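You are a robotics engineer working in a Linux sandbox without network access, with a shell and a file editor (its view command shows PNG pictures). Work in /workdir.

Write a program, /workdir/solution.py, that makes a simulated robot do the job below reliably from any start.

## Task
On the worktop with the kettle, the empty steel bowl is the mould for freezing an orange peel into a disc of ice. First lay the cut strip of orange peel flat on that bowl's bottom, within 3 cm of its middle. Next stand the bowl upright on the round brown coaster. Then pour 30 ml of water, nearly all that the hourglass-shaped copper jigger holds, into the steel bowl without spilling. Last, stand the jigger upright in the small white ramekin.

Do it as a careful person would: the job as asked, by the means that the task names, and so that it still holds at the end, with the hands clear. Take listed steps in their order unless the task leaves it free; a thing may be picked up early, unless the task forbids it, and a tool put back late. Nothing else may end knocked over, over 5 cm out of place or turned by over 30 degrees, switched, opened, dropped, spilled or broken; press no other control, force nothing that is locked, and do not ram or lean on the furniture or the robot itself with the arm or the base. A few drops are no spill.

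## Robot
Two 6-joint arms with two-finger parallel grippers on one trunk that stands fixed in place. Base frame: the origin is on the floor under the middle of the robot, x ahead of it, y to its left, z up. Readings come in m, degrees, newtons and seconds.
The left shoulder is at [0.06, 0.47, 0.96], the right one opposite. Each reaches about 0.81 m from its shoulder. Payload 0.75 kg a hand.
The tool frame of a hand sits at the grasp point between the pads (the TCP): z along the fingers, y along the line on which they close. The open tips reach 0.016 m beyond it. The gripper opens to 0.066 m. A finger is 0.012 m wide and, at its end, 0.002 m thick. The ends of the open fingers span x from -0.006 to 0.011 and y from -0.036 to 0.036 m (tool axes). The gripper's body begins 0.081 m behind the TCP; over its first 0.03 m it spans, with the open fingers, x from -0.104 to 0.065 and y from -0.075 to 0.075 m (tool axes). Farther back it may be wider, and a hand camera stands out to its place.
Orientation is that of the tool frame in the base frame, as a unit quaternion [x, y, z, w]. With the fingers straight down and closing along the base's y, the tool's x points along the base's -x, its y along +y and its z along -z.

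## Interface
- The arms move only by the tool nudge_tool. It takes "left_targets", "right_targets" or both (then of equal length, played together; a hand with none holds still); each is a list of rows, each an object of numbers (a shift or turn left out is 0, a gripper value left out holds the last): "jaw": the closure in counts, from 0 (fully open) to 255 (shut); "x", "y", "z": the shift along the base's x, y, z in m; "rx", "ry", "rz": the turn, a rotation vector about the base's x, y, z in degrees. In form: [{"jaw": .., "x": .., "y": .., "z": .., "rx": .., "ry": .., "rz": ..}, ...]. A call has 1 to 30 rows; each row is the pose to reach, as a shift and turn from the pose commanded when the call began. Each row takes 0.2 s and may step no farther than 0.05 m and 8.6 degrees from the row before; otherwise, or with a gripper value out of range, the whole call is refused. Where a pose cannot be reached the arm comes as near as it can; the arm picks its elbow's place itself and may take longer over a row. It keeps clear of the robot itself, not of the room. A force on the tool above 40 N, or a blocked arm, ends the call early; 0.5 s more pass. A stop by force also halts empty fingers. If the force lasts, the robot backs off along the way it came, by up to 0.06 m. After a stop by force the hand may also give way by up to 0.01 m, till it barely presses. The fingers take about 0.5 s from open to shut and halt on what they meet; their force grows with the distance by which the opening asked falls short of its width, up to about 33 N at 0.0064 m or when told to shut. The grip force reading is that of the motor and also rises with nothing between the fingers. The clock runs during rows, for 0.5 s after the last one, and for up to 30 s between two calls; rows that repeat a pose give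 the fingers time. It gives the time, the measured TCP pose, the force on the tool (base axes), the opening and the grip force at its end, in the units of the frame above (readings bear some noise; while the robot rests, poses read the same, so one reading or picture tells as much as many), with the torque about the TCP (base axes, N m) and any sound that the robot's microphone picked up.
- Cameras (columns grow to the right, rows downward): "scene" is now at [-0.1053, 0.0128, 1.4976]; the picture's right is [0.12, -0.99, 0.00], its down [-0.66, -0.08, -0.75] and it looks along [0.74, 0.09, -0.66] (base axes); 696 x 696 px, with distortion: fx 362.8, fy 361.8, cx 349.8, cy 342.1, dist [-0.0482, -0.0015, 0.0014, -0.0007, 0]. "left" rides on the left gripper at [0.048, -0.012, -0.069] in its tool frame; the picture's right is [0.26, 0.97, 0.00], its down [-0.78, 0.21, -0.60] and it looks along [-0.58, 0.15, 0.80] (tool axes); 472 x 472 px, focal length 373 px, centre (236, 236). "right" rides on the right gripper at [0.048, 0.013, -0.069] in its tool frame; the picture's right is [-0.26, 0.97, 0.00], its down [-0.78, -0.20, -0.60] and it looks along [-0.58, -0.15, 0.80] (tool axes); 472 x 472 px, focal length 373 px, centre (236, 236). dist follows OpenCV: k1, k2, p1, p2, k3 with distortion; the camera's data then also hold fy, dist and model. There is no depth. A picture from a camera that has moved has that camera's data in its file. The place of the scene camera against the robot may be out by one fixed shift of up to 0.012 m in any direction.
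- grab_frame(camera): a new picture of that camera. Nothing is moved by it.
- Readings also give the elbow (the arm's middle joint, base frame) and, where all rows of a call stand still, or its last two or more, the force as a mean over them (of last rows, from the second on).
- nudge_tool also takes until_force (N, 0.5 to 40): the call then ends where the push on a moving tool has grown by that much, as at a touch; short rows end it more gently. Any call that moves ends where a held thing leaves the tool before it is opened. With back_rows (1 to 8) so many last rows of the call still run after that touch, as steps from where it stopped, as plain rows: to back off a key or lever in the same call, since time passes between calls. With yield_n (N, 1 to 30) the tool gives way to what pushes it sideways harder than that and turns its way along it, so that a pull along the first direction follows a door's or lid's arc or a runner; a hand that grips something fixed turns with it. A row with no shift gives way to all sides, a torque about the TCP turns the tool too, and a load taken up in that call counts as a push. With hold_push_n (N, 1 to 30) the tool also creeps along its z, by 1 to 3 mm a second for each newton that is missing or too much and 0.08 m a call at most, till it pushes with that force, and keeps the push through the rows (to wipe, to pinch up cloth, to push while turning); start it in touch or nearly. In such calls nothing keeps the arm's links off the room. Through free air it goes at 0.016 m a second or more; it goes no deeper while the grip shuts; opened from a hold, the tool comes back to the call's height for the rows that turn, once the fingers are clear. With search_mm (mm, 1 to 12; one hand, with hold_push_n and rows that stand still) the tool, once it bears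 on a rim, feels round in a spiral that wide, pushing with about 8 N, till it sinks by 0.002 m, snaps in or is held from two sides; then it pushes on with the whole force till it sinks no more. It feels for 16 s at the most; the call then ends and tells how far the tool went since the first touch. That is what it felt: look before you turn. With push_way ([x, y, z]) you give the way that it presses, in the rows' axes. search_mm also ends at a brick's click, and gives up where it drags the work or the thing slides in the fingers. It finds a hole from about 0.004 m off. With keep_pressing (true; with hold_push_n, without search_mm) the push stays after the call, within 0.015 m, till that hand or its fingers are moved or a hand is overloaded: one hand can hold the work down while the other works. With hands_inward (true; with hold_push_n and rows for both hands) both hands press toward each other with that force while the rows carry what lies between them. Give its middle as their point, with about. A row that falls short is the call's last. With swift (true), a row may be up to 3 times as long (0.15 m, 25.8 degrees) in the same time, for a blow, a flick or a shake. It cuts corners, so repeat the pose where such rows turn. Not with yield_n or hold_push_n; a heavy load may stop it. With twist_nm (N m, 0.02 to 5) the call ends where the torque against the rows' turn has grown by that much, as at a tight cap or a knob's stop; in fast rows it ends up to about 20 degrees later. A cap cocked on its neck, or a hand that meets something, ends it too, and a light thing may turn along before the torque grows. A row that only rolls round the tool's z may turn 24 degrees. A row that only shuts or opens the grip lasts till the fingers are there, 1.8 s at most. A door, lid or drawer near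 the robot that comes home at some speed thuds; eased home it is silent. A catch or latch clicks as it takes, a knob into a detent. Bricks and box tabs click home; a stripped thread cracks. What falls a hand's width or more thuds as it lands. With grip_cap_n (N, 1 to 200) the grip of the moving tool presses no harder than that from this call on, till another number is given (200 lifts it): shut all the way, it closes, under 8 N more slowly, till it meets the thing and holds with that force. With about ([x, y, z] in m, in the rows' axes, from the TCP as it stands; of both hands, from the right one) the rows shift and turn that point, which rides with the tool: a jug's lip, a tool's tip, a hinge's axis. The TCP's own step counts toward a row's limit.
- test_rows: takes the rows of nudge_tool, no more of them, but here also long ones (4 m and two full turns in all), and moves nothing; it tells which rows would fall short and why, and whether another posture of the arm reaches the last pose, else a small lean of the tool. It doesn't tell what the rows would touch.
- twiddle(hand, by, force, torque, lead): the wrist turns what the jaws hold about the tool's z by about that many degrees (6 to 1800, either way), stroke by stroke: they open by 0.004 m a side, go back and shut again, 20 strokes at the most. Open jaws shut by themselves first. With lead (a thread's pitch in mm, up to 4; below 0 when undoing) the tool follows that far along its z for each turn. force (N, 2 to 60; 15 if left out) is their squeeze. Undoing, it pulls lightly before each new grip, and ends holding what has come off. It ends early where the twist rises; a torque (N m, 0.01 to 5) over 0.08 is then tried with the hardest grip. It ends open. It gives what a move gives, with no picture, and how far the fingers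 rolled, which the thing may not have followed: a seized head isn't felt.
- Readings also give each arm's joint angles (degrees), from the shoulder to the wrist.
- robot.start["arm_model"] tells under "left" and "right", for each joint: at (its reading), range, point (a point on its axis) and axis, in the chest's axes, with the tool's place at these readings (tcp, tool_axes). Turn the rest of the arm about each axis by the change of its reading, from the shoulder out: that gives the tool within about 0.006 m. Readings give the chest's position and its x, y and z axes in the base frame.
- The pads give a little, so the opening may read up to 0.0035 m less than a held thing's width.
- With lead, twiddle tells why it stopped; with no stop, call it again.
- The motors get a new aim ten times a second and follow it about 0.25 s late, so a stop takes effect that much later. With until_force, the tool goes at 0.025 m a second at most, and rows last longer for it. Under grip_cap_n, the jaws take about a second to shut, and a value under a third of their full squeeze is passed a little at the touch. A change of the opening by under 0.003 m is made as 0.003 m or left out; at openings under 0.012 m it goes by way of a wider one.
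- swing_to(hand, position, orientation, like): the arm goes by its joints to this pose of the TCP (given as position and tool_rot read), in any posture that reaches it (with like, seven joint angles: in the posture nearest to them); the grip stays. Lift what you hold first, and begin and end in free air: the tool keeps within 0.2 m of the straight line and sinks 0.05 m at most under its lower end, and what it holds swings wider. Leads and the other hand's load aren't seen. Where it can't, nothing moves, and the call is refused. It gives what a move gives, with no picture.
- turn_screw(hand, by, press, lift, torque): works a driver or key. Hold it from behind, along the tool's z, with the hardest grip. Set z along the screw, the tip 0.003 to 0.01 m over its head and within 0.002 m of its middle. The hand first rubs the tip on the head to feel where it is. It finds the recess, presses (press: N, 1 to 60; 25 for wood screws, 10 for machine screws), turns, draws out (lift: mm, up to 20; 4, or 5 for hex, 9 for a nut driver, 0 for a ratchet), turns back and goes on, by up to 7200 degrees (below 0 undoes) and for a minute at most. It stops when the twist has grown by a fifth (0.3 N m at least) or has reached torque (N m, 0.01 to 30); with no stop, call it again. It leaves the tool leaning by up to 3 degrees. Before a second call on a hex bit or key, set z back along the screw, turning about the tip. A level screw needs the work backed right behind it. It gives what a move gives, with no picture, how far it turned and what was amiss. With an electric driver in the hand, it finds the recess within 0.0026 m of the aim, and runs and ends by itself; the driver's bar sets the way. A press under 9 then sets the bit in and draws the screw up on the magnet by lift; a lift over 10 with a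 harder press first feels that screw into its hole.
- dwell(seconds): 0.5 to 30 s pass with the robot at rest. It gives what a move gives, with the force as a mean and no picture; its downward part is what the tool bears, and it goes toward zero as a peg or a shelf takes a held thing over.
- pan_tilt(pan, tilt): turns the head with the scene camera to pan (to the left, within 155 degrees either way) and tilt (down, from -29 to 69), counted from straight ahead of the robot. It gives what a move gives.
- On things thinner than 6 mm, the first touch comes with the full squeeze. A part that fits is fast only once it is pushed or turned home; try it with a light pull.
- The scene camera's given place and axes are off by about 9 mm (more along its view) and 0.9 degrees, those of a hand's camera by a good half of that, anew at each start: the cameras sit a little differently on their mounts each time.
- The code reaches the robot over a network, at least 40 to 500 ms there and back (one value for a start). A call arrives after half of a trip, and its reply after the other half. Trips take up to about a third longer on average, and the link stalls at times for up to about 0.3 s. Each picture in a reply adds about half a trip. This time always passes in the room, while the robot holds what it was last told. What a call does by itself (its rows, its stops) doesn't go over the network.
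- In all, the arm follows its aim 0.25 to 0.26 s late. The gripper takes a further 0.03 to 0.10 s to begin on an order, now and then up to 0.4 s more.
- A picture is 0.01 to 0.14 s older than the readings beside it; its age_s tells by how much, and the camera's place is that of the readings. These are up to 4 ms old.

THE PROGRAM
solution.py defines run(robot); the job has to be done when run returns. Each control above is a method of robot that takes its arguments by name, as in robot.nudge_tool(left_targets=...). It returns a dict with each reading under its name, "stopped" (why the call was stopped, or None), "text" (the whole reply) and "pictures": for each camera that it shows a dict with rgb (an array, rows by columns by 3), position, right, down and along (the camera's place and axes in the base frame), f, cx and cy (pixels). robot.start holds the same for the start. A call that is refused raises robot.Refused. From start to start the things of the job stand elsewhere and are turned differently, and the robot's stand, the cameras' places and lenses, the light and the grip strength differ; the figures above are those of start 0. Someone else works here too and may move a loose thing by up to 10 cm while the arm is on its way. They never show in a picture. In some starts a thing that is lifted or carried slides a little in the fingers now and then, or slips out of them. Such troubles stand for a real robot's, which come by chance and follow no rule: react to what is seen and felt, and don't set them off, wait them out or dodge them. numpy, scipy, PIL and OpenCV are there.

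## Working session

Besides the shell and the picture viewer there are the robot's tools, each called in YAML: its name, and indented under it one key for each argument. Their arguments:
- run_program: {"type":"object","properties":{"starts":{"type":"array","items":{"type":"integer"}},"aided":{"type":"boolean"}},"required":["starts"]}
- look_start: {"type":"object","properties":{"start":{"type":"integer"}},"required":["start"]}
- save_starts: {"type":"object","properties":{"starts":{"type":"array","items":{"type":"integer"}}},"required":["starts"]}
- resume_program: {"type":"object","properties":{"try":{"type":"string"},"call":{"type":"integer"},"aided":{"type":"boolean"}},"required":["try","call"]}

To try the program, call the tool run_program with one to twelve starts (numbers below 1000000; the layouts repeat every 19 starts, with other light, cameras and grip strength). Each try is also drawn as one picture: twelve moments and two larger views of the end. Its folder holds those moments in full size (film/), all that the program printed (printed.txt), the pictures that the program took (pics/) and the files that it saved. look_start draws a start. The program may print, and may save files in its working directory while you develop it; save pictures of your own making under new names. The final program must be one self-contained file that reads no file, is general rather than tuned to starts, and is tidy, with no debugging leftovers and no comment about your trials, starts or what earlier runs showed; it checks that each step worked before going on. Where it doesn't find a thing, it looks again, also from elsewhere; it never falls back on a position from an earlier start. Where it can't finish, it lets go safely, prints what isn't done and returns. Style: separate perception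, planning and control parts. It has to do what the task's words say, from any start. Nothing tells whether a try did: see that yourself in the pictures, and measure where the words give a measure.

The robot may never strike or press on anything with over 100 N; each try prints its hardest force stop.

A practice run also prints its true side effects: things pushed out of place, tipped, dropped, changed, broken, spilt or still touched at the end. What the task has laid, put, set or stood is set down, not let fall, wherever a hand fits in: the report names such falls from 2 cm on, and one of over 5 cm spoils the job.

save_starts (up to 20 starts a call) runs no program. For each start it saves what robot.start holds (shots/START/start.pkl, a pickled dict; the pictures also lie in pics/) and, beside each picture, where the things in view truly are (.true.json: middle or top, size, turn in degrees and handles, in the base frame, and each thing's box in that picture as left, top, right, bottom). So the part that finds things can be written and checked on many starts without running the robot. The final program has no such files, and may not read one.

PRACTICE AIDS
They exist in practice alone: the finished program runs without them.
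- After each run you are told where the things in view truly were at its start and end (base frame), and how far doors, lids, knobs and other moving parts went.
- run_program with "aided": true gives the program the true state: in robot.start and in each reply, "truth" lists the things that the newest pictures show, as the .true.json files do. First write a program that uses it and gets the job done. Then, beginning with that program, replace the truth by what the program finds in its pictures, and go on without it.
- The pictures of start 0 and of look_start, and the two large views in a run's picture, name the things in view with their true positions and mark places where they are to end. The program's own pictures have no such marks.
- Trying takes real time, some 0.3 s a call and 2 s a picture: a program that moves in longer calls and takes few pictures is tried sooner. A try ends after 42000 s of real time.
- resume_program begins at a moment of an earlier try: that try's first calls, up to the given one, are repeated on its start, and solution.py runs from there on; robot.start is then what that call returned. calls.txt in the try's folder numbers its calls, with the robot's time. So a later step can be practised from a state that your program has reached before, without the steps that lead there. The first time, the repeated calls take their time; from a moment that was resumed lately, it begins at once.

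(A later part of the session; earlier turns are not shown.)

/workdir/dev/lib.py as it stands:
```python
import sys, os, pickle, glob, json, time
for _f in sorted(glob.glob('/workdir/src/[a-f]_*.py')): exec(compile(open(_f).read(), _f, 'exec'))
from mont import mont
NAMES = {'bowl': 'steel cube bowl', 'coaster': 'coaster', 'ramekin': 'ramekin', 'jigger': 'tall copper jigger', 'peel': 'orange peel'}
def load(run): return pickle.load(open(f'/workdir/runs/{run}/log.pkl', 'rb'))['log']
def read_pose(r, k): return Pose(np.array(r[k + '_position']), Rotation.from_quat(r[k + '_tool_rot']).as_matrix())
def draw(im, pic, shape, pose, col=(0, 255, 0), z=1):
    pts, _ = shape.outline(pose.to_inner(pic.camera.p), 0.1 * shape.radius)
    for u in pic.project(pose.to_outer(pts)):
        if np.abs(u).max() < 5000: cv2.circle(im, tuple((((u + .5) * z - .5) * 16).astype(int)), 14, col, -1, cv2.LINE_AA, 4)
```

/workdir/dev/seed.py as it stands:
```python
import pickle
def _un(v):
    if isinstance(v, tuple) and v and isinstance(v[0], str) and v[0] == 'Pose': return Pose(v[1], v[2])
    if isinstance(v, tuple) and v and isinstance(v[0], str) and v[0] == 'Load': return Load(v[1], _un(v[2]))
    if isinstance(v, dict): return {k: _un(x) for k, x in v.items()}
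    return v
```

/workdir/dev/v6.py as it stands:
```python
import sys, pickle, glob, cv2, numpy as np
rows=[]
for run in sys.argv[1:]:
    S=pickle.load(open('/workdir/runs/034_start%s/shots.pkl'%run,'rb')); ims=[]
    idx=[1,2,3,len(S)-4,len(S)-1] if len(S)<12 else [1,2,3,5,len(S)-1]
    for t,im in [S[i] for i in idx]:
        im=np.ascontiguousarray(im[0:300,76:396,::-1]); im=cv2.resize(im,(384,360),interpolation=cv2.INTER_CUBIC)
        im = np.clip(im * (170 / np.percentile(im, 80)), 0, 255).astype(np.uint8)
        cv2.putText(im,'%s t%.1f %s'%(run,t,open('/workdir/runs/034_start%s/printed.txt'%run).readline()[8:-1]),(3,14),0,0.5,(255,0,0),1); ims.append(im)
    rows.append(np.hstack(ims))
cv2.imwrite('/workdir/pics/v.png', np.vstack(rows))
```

View /workdir/pics/vb.png

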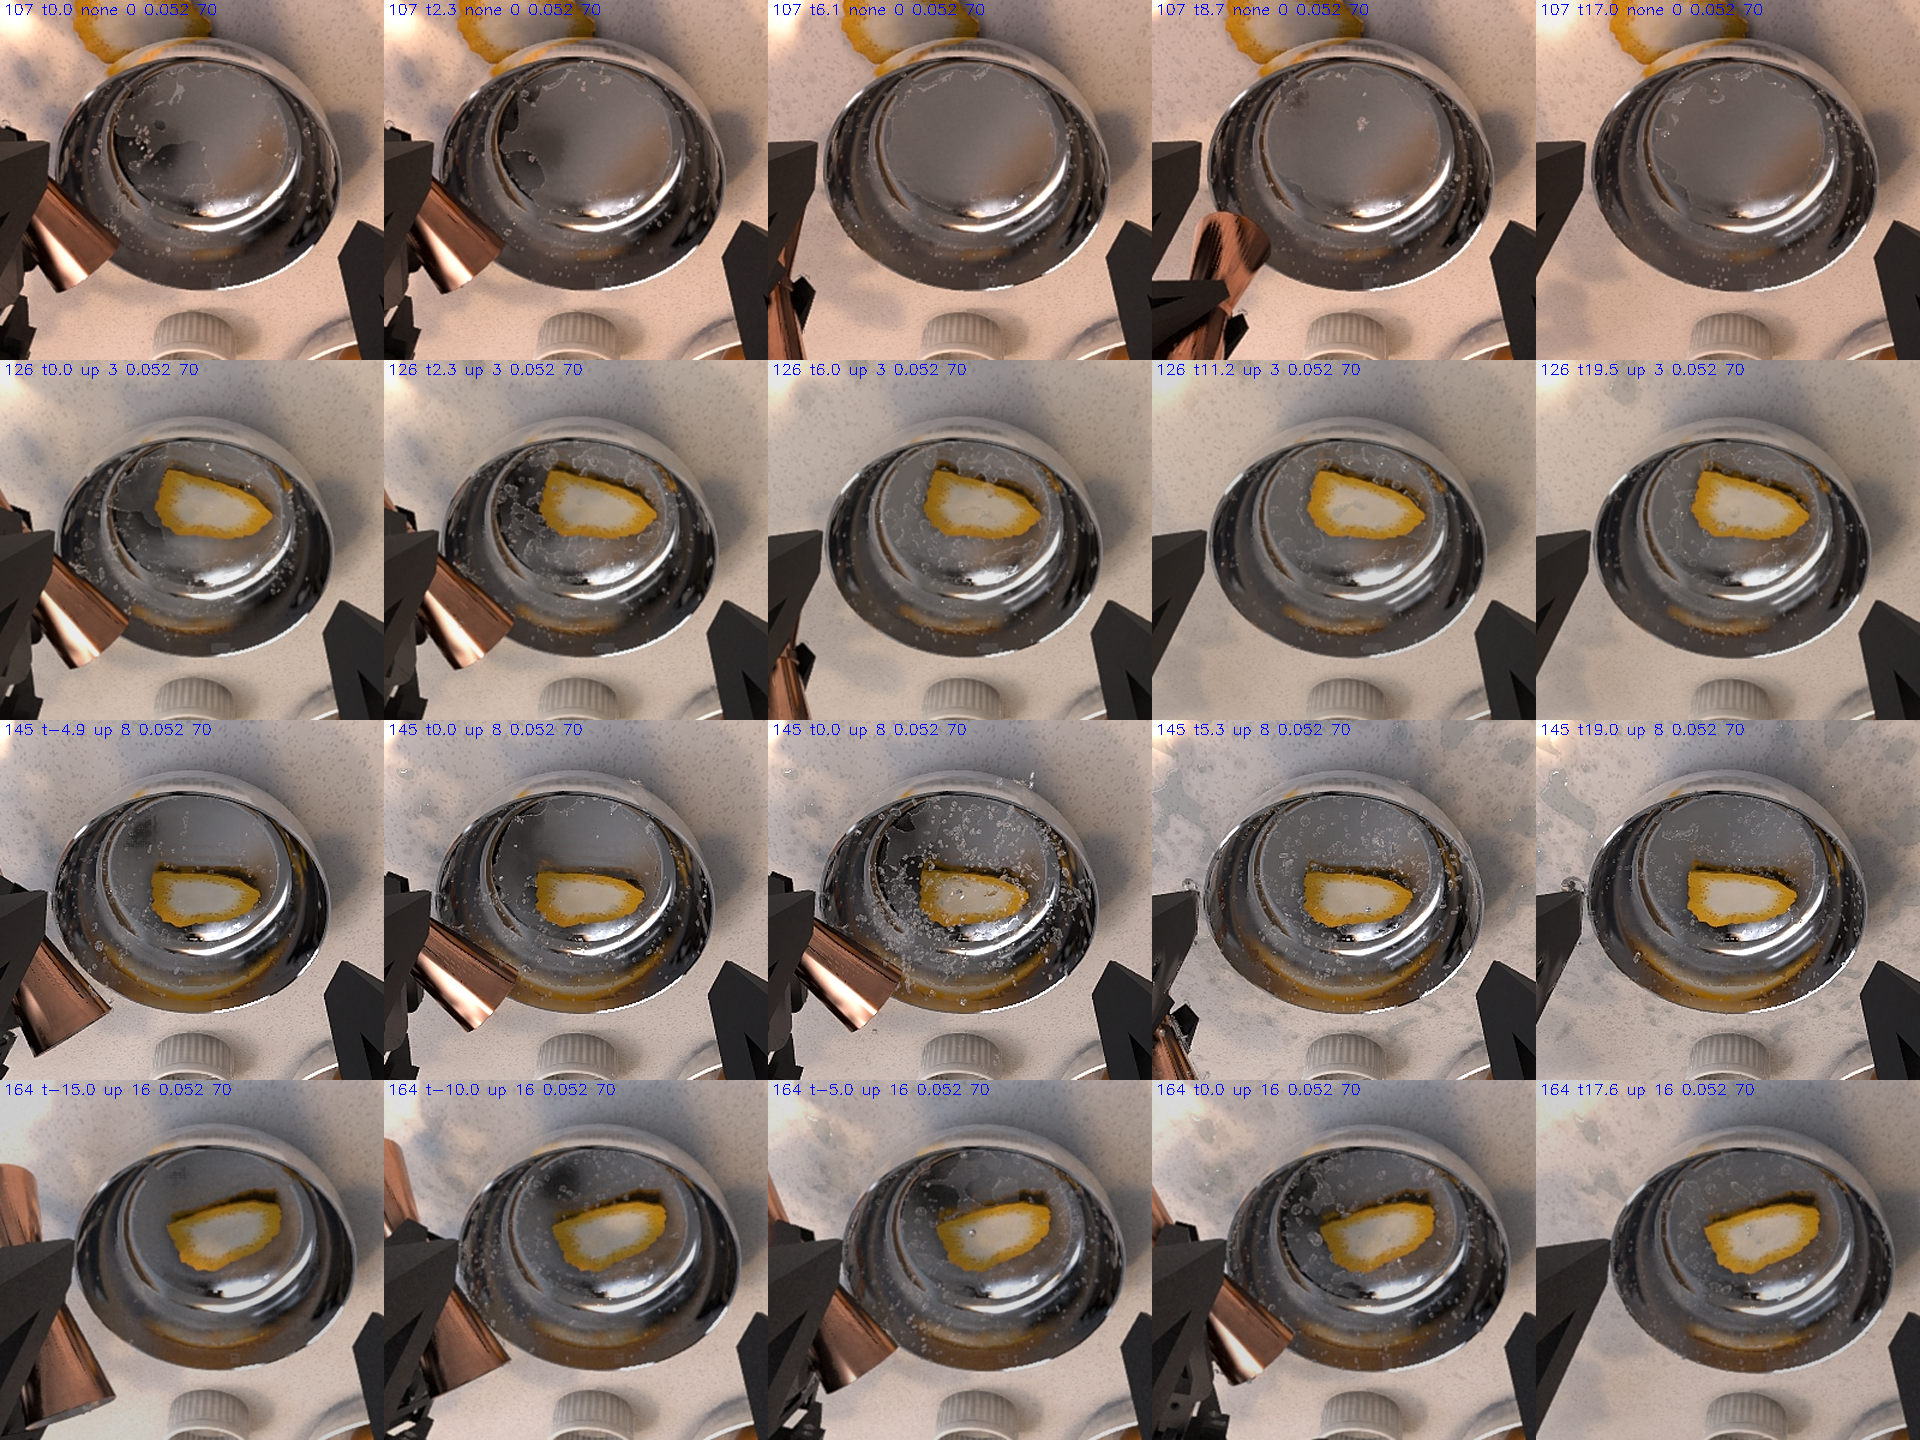

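```bash
cd /workdir; for d in runs/03[5-8]_start*; do echo -n "$d "; head -1 $d/printed.txt | cut -c1-12 | tr '\n' ' '; grep -h LIPS $d/dev.txt | head -1 | sed 's/.*LIPS//' | tr '\n' ' '; grep -h "tilt_through 0.0\(14\|09\)" $d/dev.txt | head -1| sed 's/.*took//' | tr '\n' ' '; echo; done; ls runs/038_start400; ls runs/038_start400/film
```

```text
runs/035_start0 variant A  (-7 -3 175) (-7 -3 172) (-7 -3 165) (-7 -3 149) (-7 -3 133) (-7 -3 117) (-7 -3 112) (-7 -3 104) (-7 -3 104) heading -37 peel (7 -13 3) 48.0  5.4 tilt 68.3 
runs/035_start1 variant B  (-6 -45 146) (-6 -45 146) (-6 -45 141) (-6 -45 136) (-6 -45 130) (-6 -45 121) (-6 -45 109) (-6 -45 97) heading -67 peel (0 1 3) 34.0  9.5 tilt 74.1 
runs/035_start13 variant A  (-13 6 161) (-13 6 142) (-13 6 124) (-13 6 108) (-13 6 100) (-13 6 92) (-13 6 84) heading -20 peel (1 0 3) -70.0  5.9 tilt 74.5 
runs/035_start14 variant B  (-43 12 145) (-43 12 145) (-43 12 140) (-43 12 137) (-43 12 132) (-43 12 123) (-43 12 111) (-43 12 98) heading 134 peel (-0 3 3) 24.0  9.0 tilt 73.2 
runs/035_start16 variant A  (-8 -16 169) (-8 -16 162) (-8 -16 143) (-8 -16 125) (-8 -16 109) (-8 -16 101) (-8 -16 94) (-8 -16 86) heading 40 peel (2 -5 3) 8.0  6.6 tilt 73.0 
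runs/035_start2 variant B  (-45 5 145) (-45 5 145) (-45 5 140) (-45 5 137) (-45 5 131) (-45 5 122) (-45 5 111) (-45 5 98) heading 144 peel (12 7 3) -50.0  9.9 tilt 73.3 
runs/035_start3 variant A 
runs/035_start4 variant A  (-12 9 169) (-12 9 162) (-12 9 143) (-12 9 124) (-12 9 110) (-12 9 102) (-12 9 93) (-12 9 86) heading -35 peel (7 367 -6) 68.0  5.5 tilt 73.3 
runs/035_start5 variant B  (-25 37 145) (-25 37 145) (-25 37 141) (-25 37 137) (-25 37 132) (-25 37 123) (-25 37 111) (-25 37 99) heading 94 peel (1 3 3) 18.0  8.1 tilt 73.2 
runs/035_start6 variant A  (-10 1 170) (-10 1 162) (-10 1 144) (-10 1 126) (-10 1 109) (-10 1 102) (-10 1 94) (-10 1 85) heading -24 peel (3 -5 3) -4.0  5.3 tilt 72.5 
runs/035_start8 variant B  (19 -41 147) (19 -41 142) (19 -41 135) (19 -41 129) (19 -41 120) (19 -41 108) (19 -41 95) heading -35 peel (-0 5 3) 42.0  8.5 tilt 75.0 
runs/035_start9 variant B  (18 -42 148) (18 -42 148) (18 -42 145) (18 -42 140) (18 -42 133) (18 -42 124) (18 -42 112) (18 -42 100) heading -35 peel (9 9 3) 44.0  8.0 tilt 72.4 
runs/036_start2 calibration:  (-210 -198 167) (-210 -198 148) (-210 -198 129) (-210 -198 116) (-210 -198 108) (-210 -198 100) (-210 -198 91) heading -28 peel (-276 -153 0) 22.0  5.2 tilt 75.4 
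runs/036_start383 water 37.561  (-15 3 169) (-15 3 161) (-15 3 143) (-15 3 124) (-15 3 106) (-15 3 104) (-15 3 104) (-15 3 103) heading -32 peel (-1 -3 3) 28.0  6.0 tilt 73.4 
runs/036_start386 Trouble: the  (-6 4 169) (-6 4 161) (-6 4 142) (-6 4 123) (-6 4 108) (-6 4 108) (-6 4 107) (-6 4 106) heading -36 peel (7 -3 3) 86.0  6.3 tilt 74.3 
runs/036_start387 water 37.675 
runs/036_start389 water 35.855  (-13 -0 160) (-13 -0 141) (-13 -0 122) (-13 -0 106) (-13 -0 98) (-13 -0 90) (-13 -0 82) heading 37 peel (-1 9 3) 22.0  6.5 tilt 76.0 
runs/036_start390 water 36.987  (-15 8 169) (-15 8 161) (-15 8 142) (-15 8 123) (-15 8 105) (-15 8 103) (-15 8 103) (-15 8 103) heading -22 peel (0 4 3) 10.0  5.4 tilt 74.6 
runs/036_start391 water 36.987  (-12 8 169) (-12 8 161) (-12 8 142) (-12 8 123) (-12 8 108) (-12 8 107) (-12 8 106) (-12 8 105) heading -35 peel (1 0 3) 58.0  5.6 tilt 74.6 
runs/036_start392 water 36.759  (-12 8 169) (-12 8 161) (-12 8 142) (-12 8 124) (-12 8 109) (-12 8 101) (-12 8 93) (-12 8 85) heading -21 peel (2 3 3) 28.0  5.4 tilt 74.7 
runs/036_start395 Trouble: the  (-17 18 169) (-17 18 162) (-17 18 143) (-17 18 125) (-17 18 109) (-17 18 101) (-17 18 93) (-17 18 84) heading -27 peel (-4 12 3) 8.0  5.9 tilt 73.4 
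runs/036_start397 water 37.445  (-14 9 169) (-14 9 162) (-14 9 143) (-14 9 124) (-14 9 106) (-14 9 99) (-14 9 91) (-14 9 83) heading -27 peel (-0 2 3) 22.0  6.9 tilt 73.7 
runs/036_start398 water 37.675  (-14 8 169) (-14 8 162) (-14 8 143) (-14 8 125) (-14 8 109) (-14 8 101) (-14 8 93) (-14 8 85) heading -23 peel (-0 2 3) 24.0  5.7 tilt 73.6 
runs/036_start8 calibration:  (-44 -331 176) (-44 -331 168) (-44 -331 150) (-44 -331 131) (-44 -331 116) (-44 -331 109) (-44 -331 100) (-44 -331 92) heading -28 peel (-211 -248 0) 22.0  5.0 tilt 72.8 
runs/037_start383 lips (-15 3  
runs/038_start400 water 37.445  (-9 -9 167) (-9 -9 156) (-9 -9 137) (-9 -9 117) (-9 -9 107) (-9 -9 99) (-9 -9 91) (-9 -9 83) heading 30 peel (3 -0 3) 32.0  6.1 tilt 77.8 
runs/038_start401 water 35.855  (0 -19 166) (0 -19 149) (0 -19 131) (0 -19 114) (0 -19 102) (0 -19 94) (0 -19 86) (0 -19 77) heading 103 peel (-3 -4 3) 76.0  7.4 tilt 79.1 
runs/038_start402 water 37.215  (-12 15 167) (-12 15 153) (-12 15 133) (-12 15 115) (-12 15 107) (-12 15 106) (-12 15 106) (-12 15 105) heading -24 peel (2 11 3) 24.0  6.8 tilt 78.2 
runs/038_start403 Trouble: the  (-16 15 167) (-16 15 156) (-16 15 137) (-16 15 117) (-16 15 106) (-16 15 97) (-16 15 89) (-16 15 81) heading -19 peel (-2 15 3) 10.0  6.1 tilt 78.0 
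runs/038_start404 water 39.787  (-15 9 169) (-15 9 161) (-15 9 142) (-15 9 124) (-15 9 109) (-15 9 100) (-15 9 92) (-15 9 84) heading 13 peel (-1 14 3) 0.0  5.5 tilt 74.9 
runs/038_start405 water 37.907  (-5 -2 167) (-5 -2 159) (-5 -2 140) (-5 -2 120) (-5 -2 109) (-5 -2 108) (-5 -2 107) (-5 -2 105) heading -35 peel (9 -10 3) -12.0  5.7 tilt 76.8 
runs/038_start406 water 36.987  (-16 13 167) (-16 13 149) (-16 13 132) (-16 13 115) (-16 13 105) (-16 13 97) (-16 13 89) (-16 13 81) heading -11 peel (-1 14 3) 28.0  5.5 tilt 78.5 
runs/038_start407 water 37.215  (-12 18 167) (-12 18 159) (-12 18 139) (-12 18 119) (-12 18 105) (-12 18 97) (-12 18 88) (-12 18 82) heading -27 peel (1 11 3) 34.0  6.8 tilt 77.9 
runs/038_start408 water 37.675  (-13 -3 168) (-13 -3 159) (-13 -3 140) (-13 -3 120) (-13 -3 104) (-13 -3 96) (-13 -3 88) (-13 -3 80) heading 6 peel (2 -1 3) 58.0  5.5 tilt 77.5 
runs/038_start409 water 36.645  (13 -11 166) (13 -11 149) (13 -11 131) (13 -11 114) (13 -11 104) (13 -11 104) (13 -11 103) (13 -11 102) heading 128 peel (2 -0 3) 64.0  6.2 tilt 79.4 
runs/038_start410 Trouble: the  (-15 4 167) (-15 4 154) (-15 4 135) (-15 4 115) (-15 4 107) (-15 4 106) (-15 4 105) (-15 4 104) heading -27 peel (-1 -1 3) 78.0  6.7 tilt 78.3 
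runs/038_start411 water 36.307  (-14 8 166) (-14 8 149) (-14 8 131) (-14 8 114) (-14 8 104) (-14 8 95) (-14 8 86) (-14 8 82) heading -22 peel (0 2 3) 36.0  6.8 tilt 79.2 
calls.txt
dev.txt
film
film.png
looks.pkl
pics
printed.txt
solution.py
00_0s.png
01_9s.png
02_39s.png
03_58s.png
04_80s.png
05_97s.png
06_134s.png
07_152s.png
08_184s.png
09_216s.png
10_268s.png
11_303s.png
```

```bash
cd /workdir; python3 dev/v6.py 183 202 221 240
```

```text
(no output)
```

View /workdir/pics/v.png

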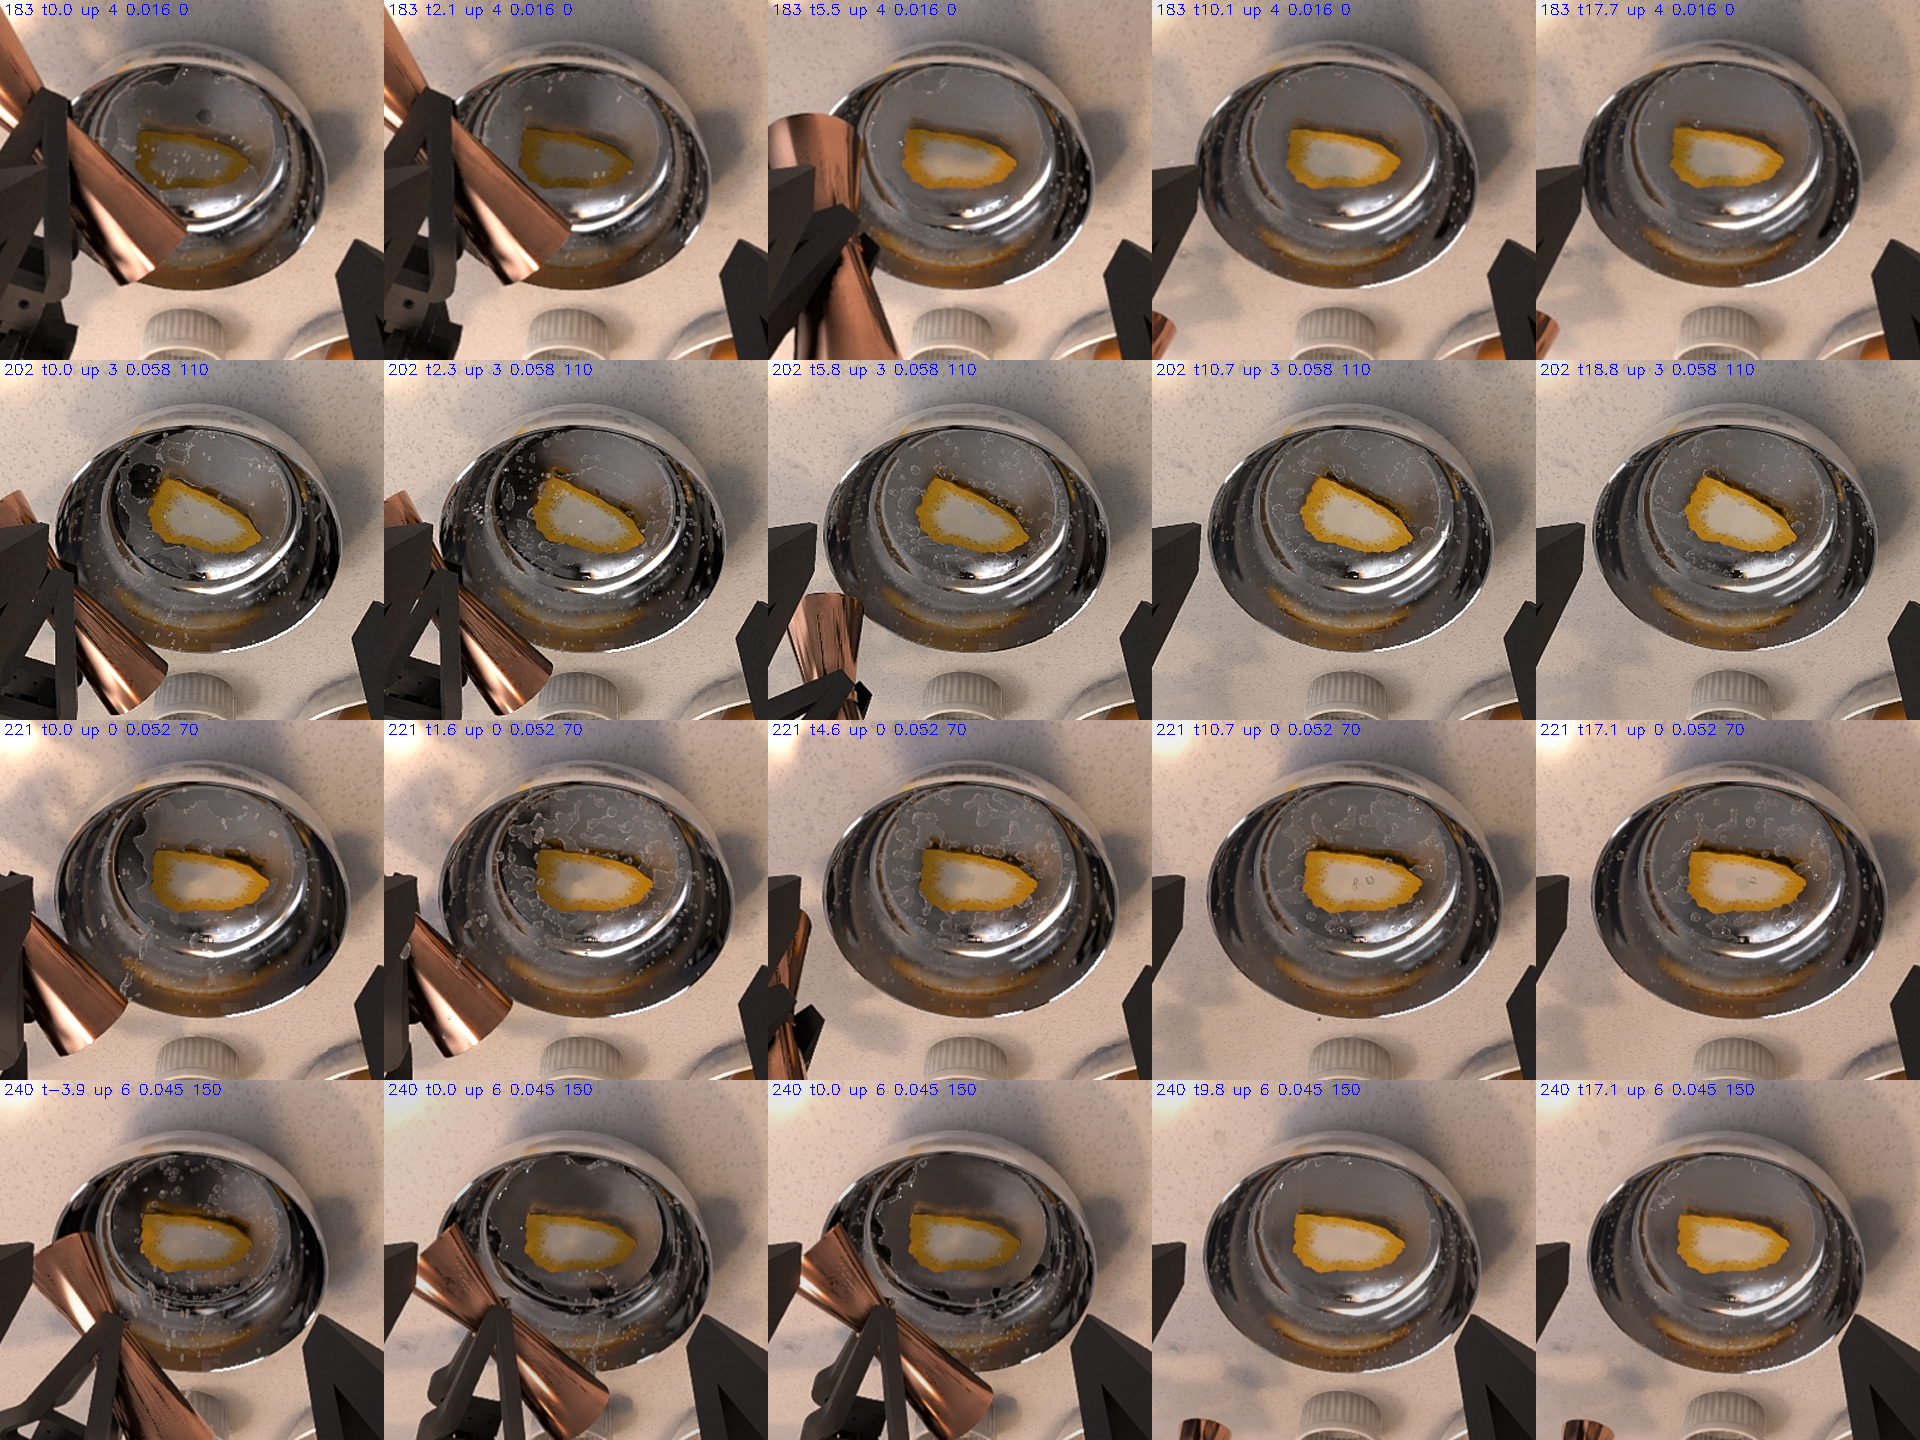

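```bash
cd /workdir; cat dev/t10.py; cat dev/rl.py; grep -n "SHAPES = " -A14 src/b_see.py; grep -n "FLOORS\|JIGGER_BOTTOM\|JIGGER_WALL" src/b_see.py src/c_world.py; ls shots | tr '\n' ' '
```

```text
from rl import *
from rl import _un
import time
np.set_printoptions(suppress=True, precision=0, linewidth=200)
for f in sorted(glob.glob('../runs/035*')+glob.glob('../runs/029_start19[7]')+glob.glob('../runs/029_start20[01]')+glob.glob('../runs/026*')):
    L = [_un(l) for l in pickle.load(open(f + '/looks.pkl', 'rb'))['looks']]
    l = [l for l in L if l['wanted']==('jigger',) and l['camera']=='scene' and l['call']>60]
    if not l: continue
    l = l[0]
    e = eyes_of(l); w = e.world; out = f[-7:] + ' '
    for side in ('right', 'left'):
        P = Planner(w, side); t = time.time(); plan = P.jigger_pick(e.true_joints(side), 80)
        if not plan: out += ' | %s none' % side; continue
        load = Load('jigger', hold_for(plan.poses[-1], w.foot('jigger'))); t1 = time.time(); pour = P.pour(load, joints_for(side, plan.poses[-1]), 80); t2 = time.time()
        q = np.array([joints_for(side, p) for p in pour.poses]); J = [p @ facing(load.pose) for p in pour.poses]
        lips = [s.to_outer(Shape.circle(JIGGER.height, JIGGER.radius, 36))[:, 2].min() - w.foot('bowl')[2] for s in J]
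        way = heading(J[-1].R[:, 2]) - heading(pour.poses[0].R[:, 2])
        out += ' | %s cost %.0f pitch %.0f way %.0f q3 %.0f room %.0f lips %s t %.1f %.1f' % (side, plan.cost, -np.degrees(np.arcsin(plan.poses[-1].R[2, 2])), way, q[:, 2].min(), joint_room(q), np.array(lips[6::2]) * 1000, t1 - t, t2 - t1)
    print(out)
from lib import *
exec(open('/workdir/dev/seed.py').read())
import copy
class FakeLink(Link):
    def __init__(self, l): self.readings, self.pic = l['readings'], l['pic']
    def picture(self, camera): return self.pic
def looks(run): return [_un(l) for l in pickle.load(open(glob.glob(f'/workdir/runs/{run}*/looks.pkl')[0], 'rb'))['looks']]
def eyes_of(l):
    w = World(); w.__dict__.update(copy.deepcopy(l['world'])); e = Eyes(FakeLink(l), w); e.mounts = dict(l['mounts']); e.finger_checks = dict(l['checks']); return e
180:SHAPES = {
181-    "bowl": Shape([(0, 0.045), (0.008, 0.062), (0.022, 0.074), (0.04, 0.079), (0.055, 0.081)],
182-                  rings=[(0.055, 0.081)], sides=[], probes=[(0.055, 0.072), (0.055, 0.045)],
183-                  material="steel", weights=(1, 0, 0), faint=0.09, grain=0.005),
184-    "coaster": Shape([(0, 0.05), (0.006, 0.05)], rings=[(0.004, 0.05)], sides=[],
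185-                     probes=[(0.006, 0.042), (0.006, 0.022)],
186-                     material="cork", weights=(0.4, 2, 2), faint=0.15, grain=0.004),
187-    "ramekin": Shape([(0, 0.041), (0.04, 0.0443), (0.046, 0.0448)],
188-                     rings=[(0.046, 0.041), (0.045, 0.0448), (0.001, 0.041)], sides=[(0.006, 0.04)],
189-                     probes=[(0.046, 0.03), (0.02, 0.035)],
190-                     material="china", weights=(1, 0, 0), faint=0.03, grain=0.003),
191-    "jigger": Shape([(0, 0.0195), (0.0467, 0.0107), (0.0507, 0.0107), (0.121, 0.0225)],
192-                    rings=[(0.121, 0.0225), (0, 0.0195)], sides=[(0.003, 0.044), (0.054, 0.119)],
193-                    probes=[(0.012, 0.013), (0.03, 0.01), (0.065, 0.01), (0.085, 0.012)],
194-                    material="copper", weights=(0.6, 2, 2), faint=0.12, grain=0.003),
src/b_see.py:199:FLOORS = {"bowl": 0.003, "coaster": 0.006, "ramekin": 0.008}     # height at which they bear other things
src/b_see.py:377:JIGGER_BOTTOM, JIGGER_WALL = 0.0507, 0.0007
src/b_see.py:385:    rings = (shape.radius_at(heights) - JIGGER_WALL)[:, None, None] * away + heights[:, None, None] * UP
src/c_world.py:37:                return self.floor_under(bearer) + FLOORS[bearer]
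0 1 10 107 11 12 126 13 14 145 15 16 164 17 18 183 2 202 221 240 3 31 4 5 50 6 69 7 8 88 9 
```

```bash
cd /workdir; cat src/c_world.py
```

```text
# ======================================================================================================
# Perception: what is known of the things, the cameras and the joints
# ======================================================================================================

THINGS = ("peel", "bowl", "coaster", "jigger", "ramekin")
JOINT_SLOP = np.array([0.12, 0.2, 0.2, 0.5, 0.5, 0.6])      # share of a joint's error that varies with posture
Load = namedtuple("Load", "name pose")                      # a held thing and its pose in the tool frame


class World:
    """A Kalman filter over the errors of cameras and joints and the places of the things."""

    def __init__(self):
        spreads = {"room": [1.0], "scene camera": [0.012] * 3 + [1.0] * 3}
        for side in SHOULDERS:
            spreads[side + " camera"] = [0.007] * 3 + [0.55] * 3
            spreads[side + " joints"] = [0.7, 0.8, 0.8, 2, 2, 3]
            spreads[side + " slop"] = list(JOINT_SLOP)
        spreads.update({name: [1.0, 1.0] for name in THINGS})
        ends = np.cumsum([len(spread) for spread in spreads.values()])
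        self.slots = {key: np.arange(end - len(spreads[key]), end) for key, end in zip(spreads, ends)}
        self.state = np.zeros(ends[-1])
        self.covariance = np.diag(np.concatenate(list(spreads.values())) ** 2)
        self.known = set()          # things whose place on the worktop is known
        self.fixtures = {}          # other obstacles, as (foot, radius, height)
        self.loads = {side: None for side in SHOULDERS}
        self.peel_axis, self.peel_width = 0.0, 0.0

    def foot(self, name, state=None):
        return at_height((self.state if state is None else state)[self.slots[name]], self.floor_under(name))

    def floor_under(self, name):
        bearers = {"peel": ("bowl", "coaster"), "bowl": ("coaster",), "jigger": ("ramekin", "coaster")}
        for bearer in bearers.get(name, ()):
            apart = gap(self.state[self.slots[name]], self.state[self.slots[bearer]])
            if bearer in self.known and apart < SHAPES[bearer].radius:
                return self.floor_under(bearer) + FLOORS[bearer]
        return TOP

    def put(self, name, place, spread):
        self._blur(name, 0, spread)
        self.state[self.slots[name]] = place[:2]
        self.known.add(name)

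    def joint_errors(self, side, state=None):
        state = self.state if state is None else state
        return state[self.slots[side + " joints"]] + state[self.slots[side + " slop"]]

    def arm_moved(self, side, degrees):
        keep = np.exp(-degrees / 40)
        self._blur(side + " slop", keep, JOINT_SLOP * np.sqrt(1 - keep ** 2))

    def head_moved(self):
        self._blur("scene camera", 1, [0.005] * 3 + [0.5] * 3)

    def _blur(self, key, keep, spread):
        slot = self.slots[key]
        self.state[slot] *= keep
        self.covariance[slot] *= keep
        self.covariance[:, slot] *= keep
        self.covariance[slot, slot] += np.square(spread)

    def _slopes(self, keys, function, state):
        value = function(state)
        slopes = np.zeros((len(value), len(state)))
        for index in np.concatenate([self.slots[key] for key in keys]):
            nudged = state.copy()
            nudged[index] += 1e-4
            slopes[:, index] = (function(nudged) - value) / 1e-4
        return value, slopes

    def foresee(self, keys, function):
        """Value and covariance of a function of the state that depends on these slots."""
        value, slopes = self._slopes(keys, function, self.state)
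        return value, slopes @ self.covariance @ slopes.T

    def surprise(self, keys, misses):
        value, spread = self.foresee(keys, misses)
        return float(np.sqrt(value @ np.linalg.solve(spread + np.eye(len(value)), value)))

    def correct(self, keys, misses, softness=(None, None)):
        """Takes in a measurement; misses(state) is counted in its standard deviations.

        There is one pass for each softness: the size from which on a miss counts as an outlier.
        """
        state = self.state
        for soft in softness:
            value, slopes = self._slopes(keys, misses, state)
            noise = np.ones(len(value)) if soft is None else 1 + (value / soft) ** 2
            spread = slopes @ self.covariance @ slopes.T + np.diag(noise)
            gain = np.linalg.solve(spread, slopes @ self.covariance).T
            state = self.state + gain @ (slopes @ (state - self.state) - value)
        covariance = self.covariance - gain @ slopes @ self.covariance
        self.state, self.covariance = state, (covariance + covariance.T) / 2


class View:
    """A picture that is tied to the World: it is posed by the World's state and corrects it."""

    WORKTOP = [(x, y) for x in (0.33, 0.53, 0.73) for y in (-0.4, -0.2, 0.0, 0.2, 0.4)]

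    def __init__(self, picture, world, camera, mount):
        self.picture, self.world, self.camera, self.mount = picture, world, camera, mount
        self.carrier = picture.camera @ mount.inverse()
        self.keys = [camera + " camera"]
        if camera in SHOULDERS:
            self.keys += [camera + " joints", camera + " slop"]
            self.joints = joints_for(camera, self.carrier)
        self.sightings = {}
        self.repose()

    def mount_at(self, state):
        error = state[self.world.slots[self.camera + " camera"]]
        return Pose(error[:3], turn(error[3:])) @ self.mount

    def camera_at(self, state):
        if self.camera not in SHOULDERS:
            return self.carrier @ self.mount_at(state)
        return tool_pose(self.camera, self.joints + self.world.joint_errors(self.camera, state)) @ self.mount_at(state)

    def repose(self):
        self.picture.camera = self.camera_at(self.world.state)

    def hide(self, points, margin):
        if self.picture.camera.to_inner(points)[:, 2].min() > 0.005:
            self.picture.hide(self.picture.project(points), margin)

    def use_fingers(self, width):
        """Corrects the hand camera's mount by where the fingers show; tells whether they were found."""
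        mount = self.picture.camera = self.mount_at(self.world.state)
        shift = locate_fingers(self.picture, width)
        if shift is not None:
            seen = mount.to_inner(shift)

            def misses(state):
                return (self.mount_at(state).to_inner(np.zeros(3)) - seen) / 0.001

            if self.world.surprise(self.keys[:1], misses) < 5:
                self.world.correct(self.keys[:1], misses)
        self.repose()
        return shift is not None

    def use_straight_edges(self):
        """Corrects the camera's turn by the edges that run along the room's axes."""
        normals, mids, lengths = straight_edges(self.picture)
        keys = self.keys + ["room"]

        def slants(state):
            axes = about_z(state[self.world.slots["room"][0]]) @ self.camera_at(state).R
            return normals @ axes.T / np.sqrt(1.05 - (mids @ axes.T) ** 2)

        if len(lengths) < 2:
            return
        slant, spread = self.world.foresee(keys, lambda state: slants(state).ravel())
        noise = 0.004 + 0.35 / lengths
        doubt = np.sqrt(np.diag(spread)).reshape(-1, 3)
        off = np.abs(slant).reshape(-1, 3) / np.hypot(doubt, noise[:, None])
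        rows = np.flatnonzero((off.min(1) < 3) & (np.sort(off, axis=1)[:, 1] > 3))
        axes = off.argmin(1)[rows]
        if len(rows) >= 2 and (len(rows) >= 6 or doubt[rows, axes].max() < 0.025):
            noise = noise[rows] * np.sqrt(np.maximum(1, np.bincount(axes)[axes] / 10))
            self.world.correct(keys, lambda state: slants(state)[rows, axes] / noise, (4, 2, 1, 1))
            self.repose()

    def _points(self, name):
        foot = self.world.foot(name)
        return foot + (Shape.circle(0.005, 0.03, 8) if name == "peel" else SHAPES[name].surface())

    def _share_shown(self, name):
        points = self._points(name)
        return (self.picture.shows(self.picture.project(points))
                & (self.picture.camera.to_inner(points)[:, 2] > 0.02)).mean()

    def _measure(self, name, feet, reach, lifts, least):
        """A point of the thing as (its place, its height over the foot, its covariance), or None."""
        if name == "peel":
            patch = find_peel(self.picture, feet[0] + UP * 0.005, reach if len(feet) == 1 else 0.6)
            if not (patch and patch.whole):
                return None
            way = patch.middle - self.picture.camera.p
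            if self.camera in SHOULDERS or name not in self.world.known:
                self.world.peel_axis, self.world.peel_width = long_axis(patch.outline)
            return patch.middle, 0.005, np.outer(way, way) * 0.2 ** 2 + np.eye(3) * 0.0015 ** 2
        found = find_shape(self.picture, SHAPES[name], feet, reach, lifts)
        if not found or found[1] < least or found[0].quality < 0.3:
            return None
        if found[0].share < (0.12 if reach < 0.06 and found[0].quality > 0.85 else 0.2):
            return None
        seen = self.sightings[name] = found[0]
        if any(gap(seen.pose.p, foot) < radius for foot, radius, _ in self.world.fixtures.values()):
            return None
        return seen.pose.to_outer(UP * seen.middle), seen.middle, seen.covariance

    def _take_in(self, name, point, height, covariance):
        """Corrects the World by a measured point; only a clear sighting may tell it that a thing has moved."""
        camera, keys = self.picture.camera, self.keys + [name]
        seen = camera.to_inner(point)
        covariance = (camera.R.T @ covariance @ camera.R + np.outer(seen, seen) * 0.012 ** 2
                      + np.eye(3) * (0.0007 + 0.002 * seen[2]) ** 2)
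        whiten = np.linalg.inv(np.linalg.cholesky(covariance))

        def misses(state):
            return whiten @ (self.camera_at(state).to_inner(self.world.foot(name, state) + UP * height) - seen)

        if name not in self.world.known or self.world.surprise(keys, misses) > 4:
            sighting = self.sightings.get(name)
            if sighting and name in self.world.known and sighting.quality * min(sighting.share, 0.5) < 0.25:
                return False
            self.world.put(name, point, 0.1)
            if self.world.surprise(keys, misses) > 3:
                whiten = whiten / self.world.surprise(keys, misses)
        self.world.correct(keys, misses)
        self.repose()
        return True

    def _spot(self, name, wanted):
        """Looks for one thing: at its place, then round about, and on the whole worktop if it is lost."""
        found = None
        if name in self.world.known:
            foot, shown = self.world.foot(name), self._share_shown(name)
            _, spread = self.world.foresee(self.keys + [name],
                                           lambda state: self.camera_at(state).to_inner(self.world.foot(name, state)))
            reach = np.clip(2.5 * np.sqrt(np.trace(spread)), 0.012, 0.05)
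            lifts = np.arange(-1, 1.1, 0.5) * reach / 2 if reach > 0.02 else (0.0,)
            if shown > 0.15:
                found = self._measure(name, [foot], reach + 0.01 * (name == "peel"), lifts, 0.1)
            if not found and (wanted or shown > 0.7):
                found = self._measure(name, [foot], 0.125, (0.0,), 0.2)
        elif wanted:
            feet = sorted((at_height(spot, TOP) for spot in self.WORKTOP), key=lambda foot: gap(foot, (0.5, 0)))
            found = self._measure(name, feet, 0.1, (-0.01, 0.01), 0.17)
        return bool(found) and self._take_in(name, *found)

    def spot_things(self, wanted):
        """Takes in all things that show, the nearest first, and returns their names."""
        def distance(name):
            if name not in self.world.known:
                return 0 if name == "peel" else 10
            top = self._points(name)[:, 2].max()
            nested = 0.06 * (name in ("peel", "jigger"))
            return np.linalg.norm(at_height(self.world.foot(name), top) - self.picture.camera.p) - nested

        seen = set()
        for name in sorted(THINGS, key=distance):
            if self._spot(name, name in wanted):
                seen.add(name)
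                if name != "peel":
                    self.hide(self._points(name), 1)
        return seen

    def spot_fixtures(self):
        feet = [at_height(spot, TOP) for spot in self.WORKTOP + [(0.53, -0.6), (0.73, -0.6)]]
        kettle = find_shape(self.picture, SHAPES["kettle"], feet, 0.1)
        if kettle and kettle[1] > 0.08:
            self.world.fixtures["kettle"] = (kettle[0].pose.p, 0.11, 0.25)
        fruit = [patch.middle for area, patch in find_patches(self.picture, "fruit", TOP + 0.06)
                 if area > 0.004 and np.linalg.norm(patch.middle[:2]) < 1.1]
        if fruit:
            self.world.fixtures["fruit"] = (at_height(fruit[0], TOP), 0.115, 0.09)


class Eyes:
    """Takes pictures and brings the World up to date with them."""

    def __init__(self, link, world):
        self.link, self.world = link, world
        self.mounts = {}
        self.finger_checks = {side: 0 for side in SHOULDERS}

    def view(self, camera):
        """A new View in which the robot and what it holds are marked as hidden."""
        picture = Picture(self.link.picture(camera))
        if camera not in SHOULDERS:
            view = View(picture, self.world, camera, Pose(np.zeros(3), picture.camera.R))
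            for side in SHOULDERS:
                elbow, wrist, tool = arm_chain(side, self.true_joints(side))
                for part in [link_points(SHOULDERS[side], elbow), link_points(elbow, wrist)]:
                    view.hide(part, 2)
                for part in GRIPPER_PARTS:
                    view.hide(tool.to_outer(part), 2)
        else:
            if camera not in self.mounts:
                self.mounts[camera] = self.link.pose(camera).inverse() @ picture.camera
            view = View(picture, self.world, camera, self.mounts[camera])
            if self.finger_checks[camera] < 3 and self.link.width(camera) > 0.045 and not self.world.loads[camera]:
                self.finger_checks[camera] += view.use_fingers(self.link.width(camera))
        for side in [camera] if camera in SHOULDERS else SHOULDERS:
            tool = tool_pose(side, self.true_joints(side))
            for finger in (-1, 1):
                view.hide(tool.to_outer(finger_corners(self.link.width(side), finger)), 6 if side == camera else 2)
        return view

    def true_joints(self, side):
        return joints_for(side, self.link.pose(side)) + self.world.joint_errors(side)

    def look(self, camera, *wanted):
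        """Looks at all things, and harder for the wanted ones; returns the View and the names of those seen."""
        view = self.view(camera)
        for side, load in self.world.loads.items():
            if load and camera in (side, "scene"):
                self._check_load(view, side, load)
        if camera not in SHOULDERS:
            view.use_straight_edges()
        seen = view.spot_things(wanted)
        if camera in SHOULDERS:
            view.use_straight_edges()
        return view, seen

    def peel_between_fingers(self, side):
        picture = self.view(side).picture
        spots = box_points((0.008, 0.034), (-0.015, 0.015), (TIP - 0.006, TIP + 0.006))
        pixels = picture.project(tool_pose(side, self.true_joints(side)).to_outer(spots))
        return picture.look_up(np.maximum(picture.materials["peel"], picture.materials["fruit"]), pixels).mean() > 0.15

    def _check_load(self, view, side, load):
        """Follows a held thing that has slid in the fingers, and marks it as hidden."""
        tool = tool_pose(side, self.true_joints(side))
        if load.name == "peel":
            view.hide((tool @ load.pose).to_outer(box_points((-0.035, 0.035), (-0.025, 0.025), (0, 0.01))), 3)
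            return
        shape, pose = SHAPES[load.name], tool @ load.pose
        seen = None
        if load.name == "jigger" and view.camera == side:
            seen = fit_shape(view.picture, shape, pose, [0.003] * 3 + [3, 5], 0.004)
        elif load.name == "bowl" and view.camera == "scene":
            seen = fit_shape(view.picture, shape, pose, [0.01, 0.01, 0.002, 3, 3], 0.015)
        if seen and seen.quality > (0.2 if load.name == "jigger" else 0.6):
            pose = seen.pose
            self.world.loads[side] = Load(load.name, tool.inverse() @ pose)
        view.hide(pose.to_outer(shape.surface()), 3)
```

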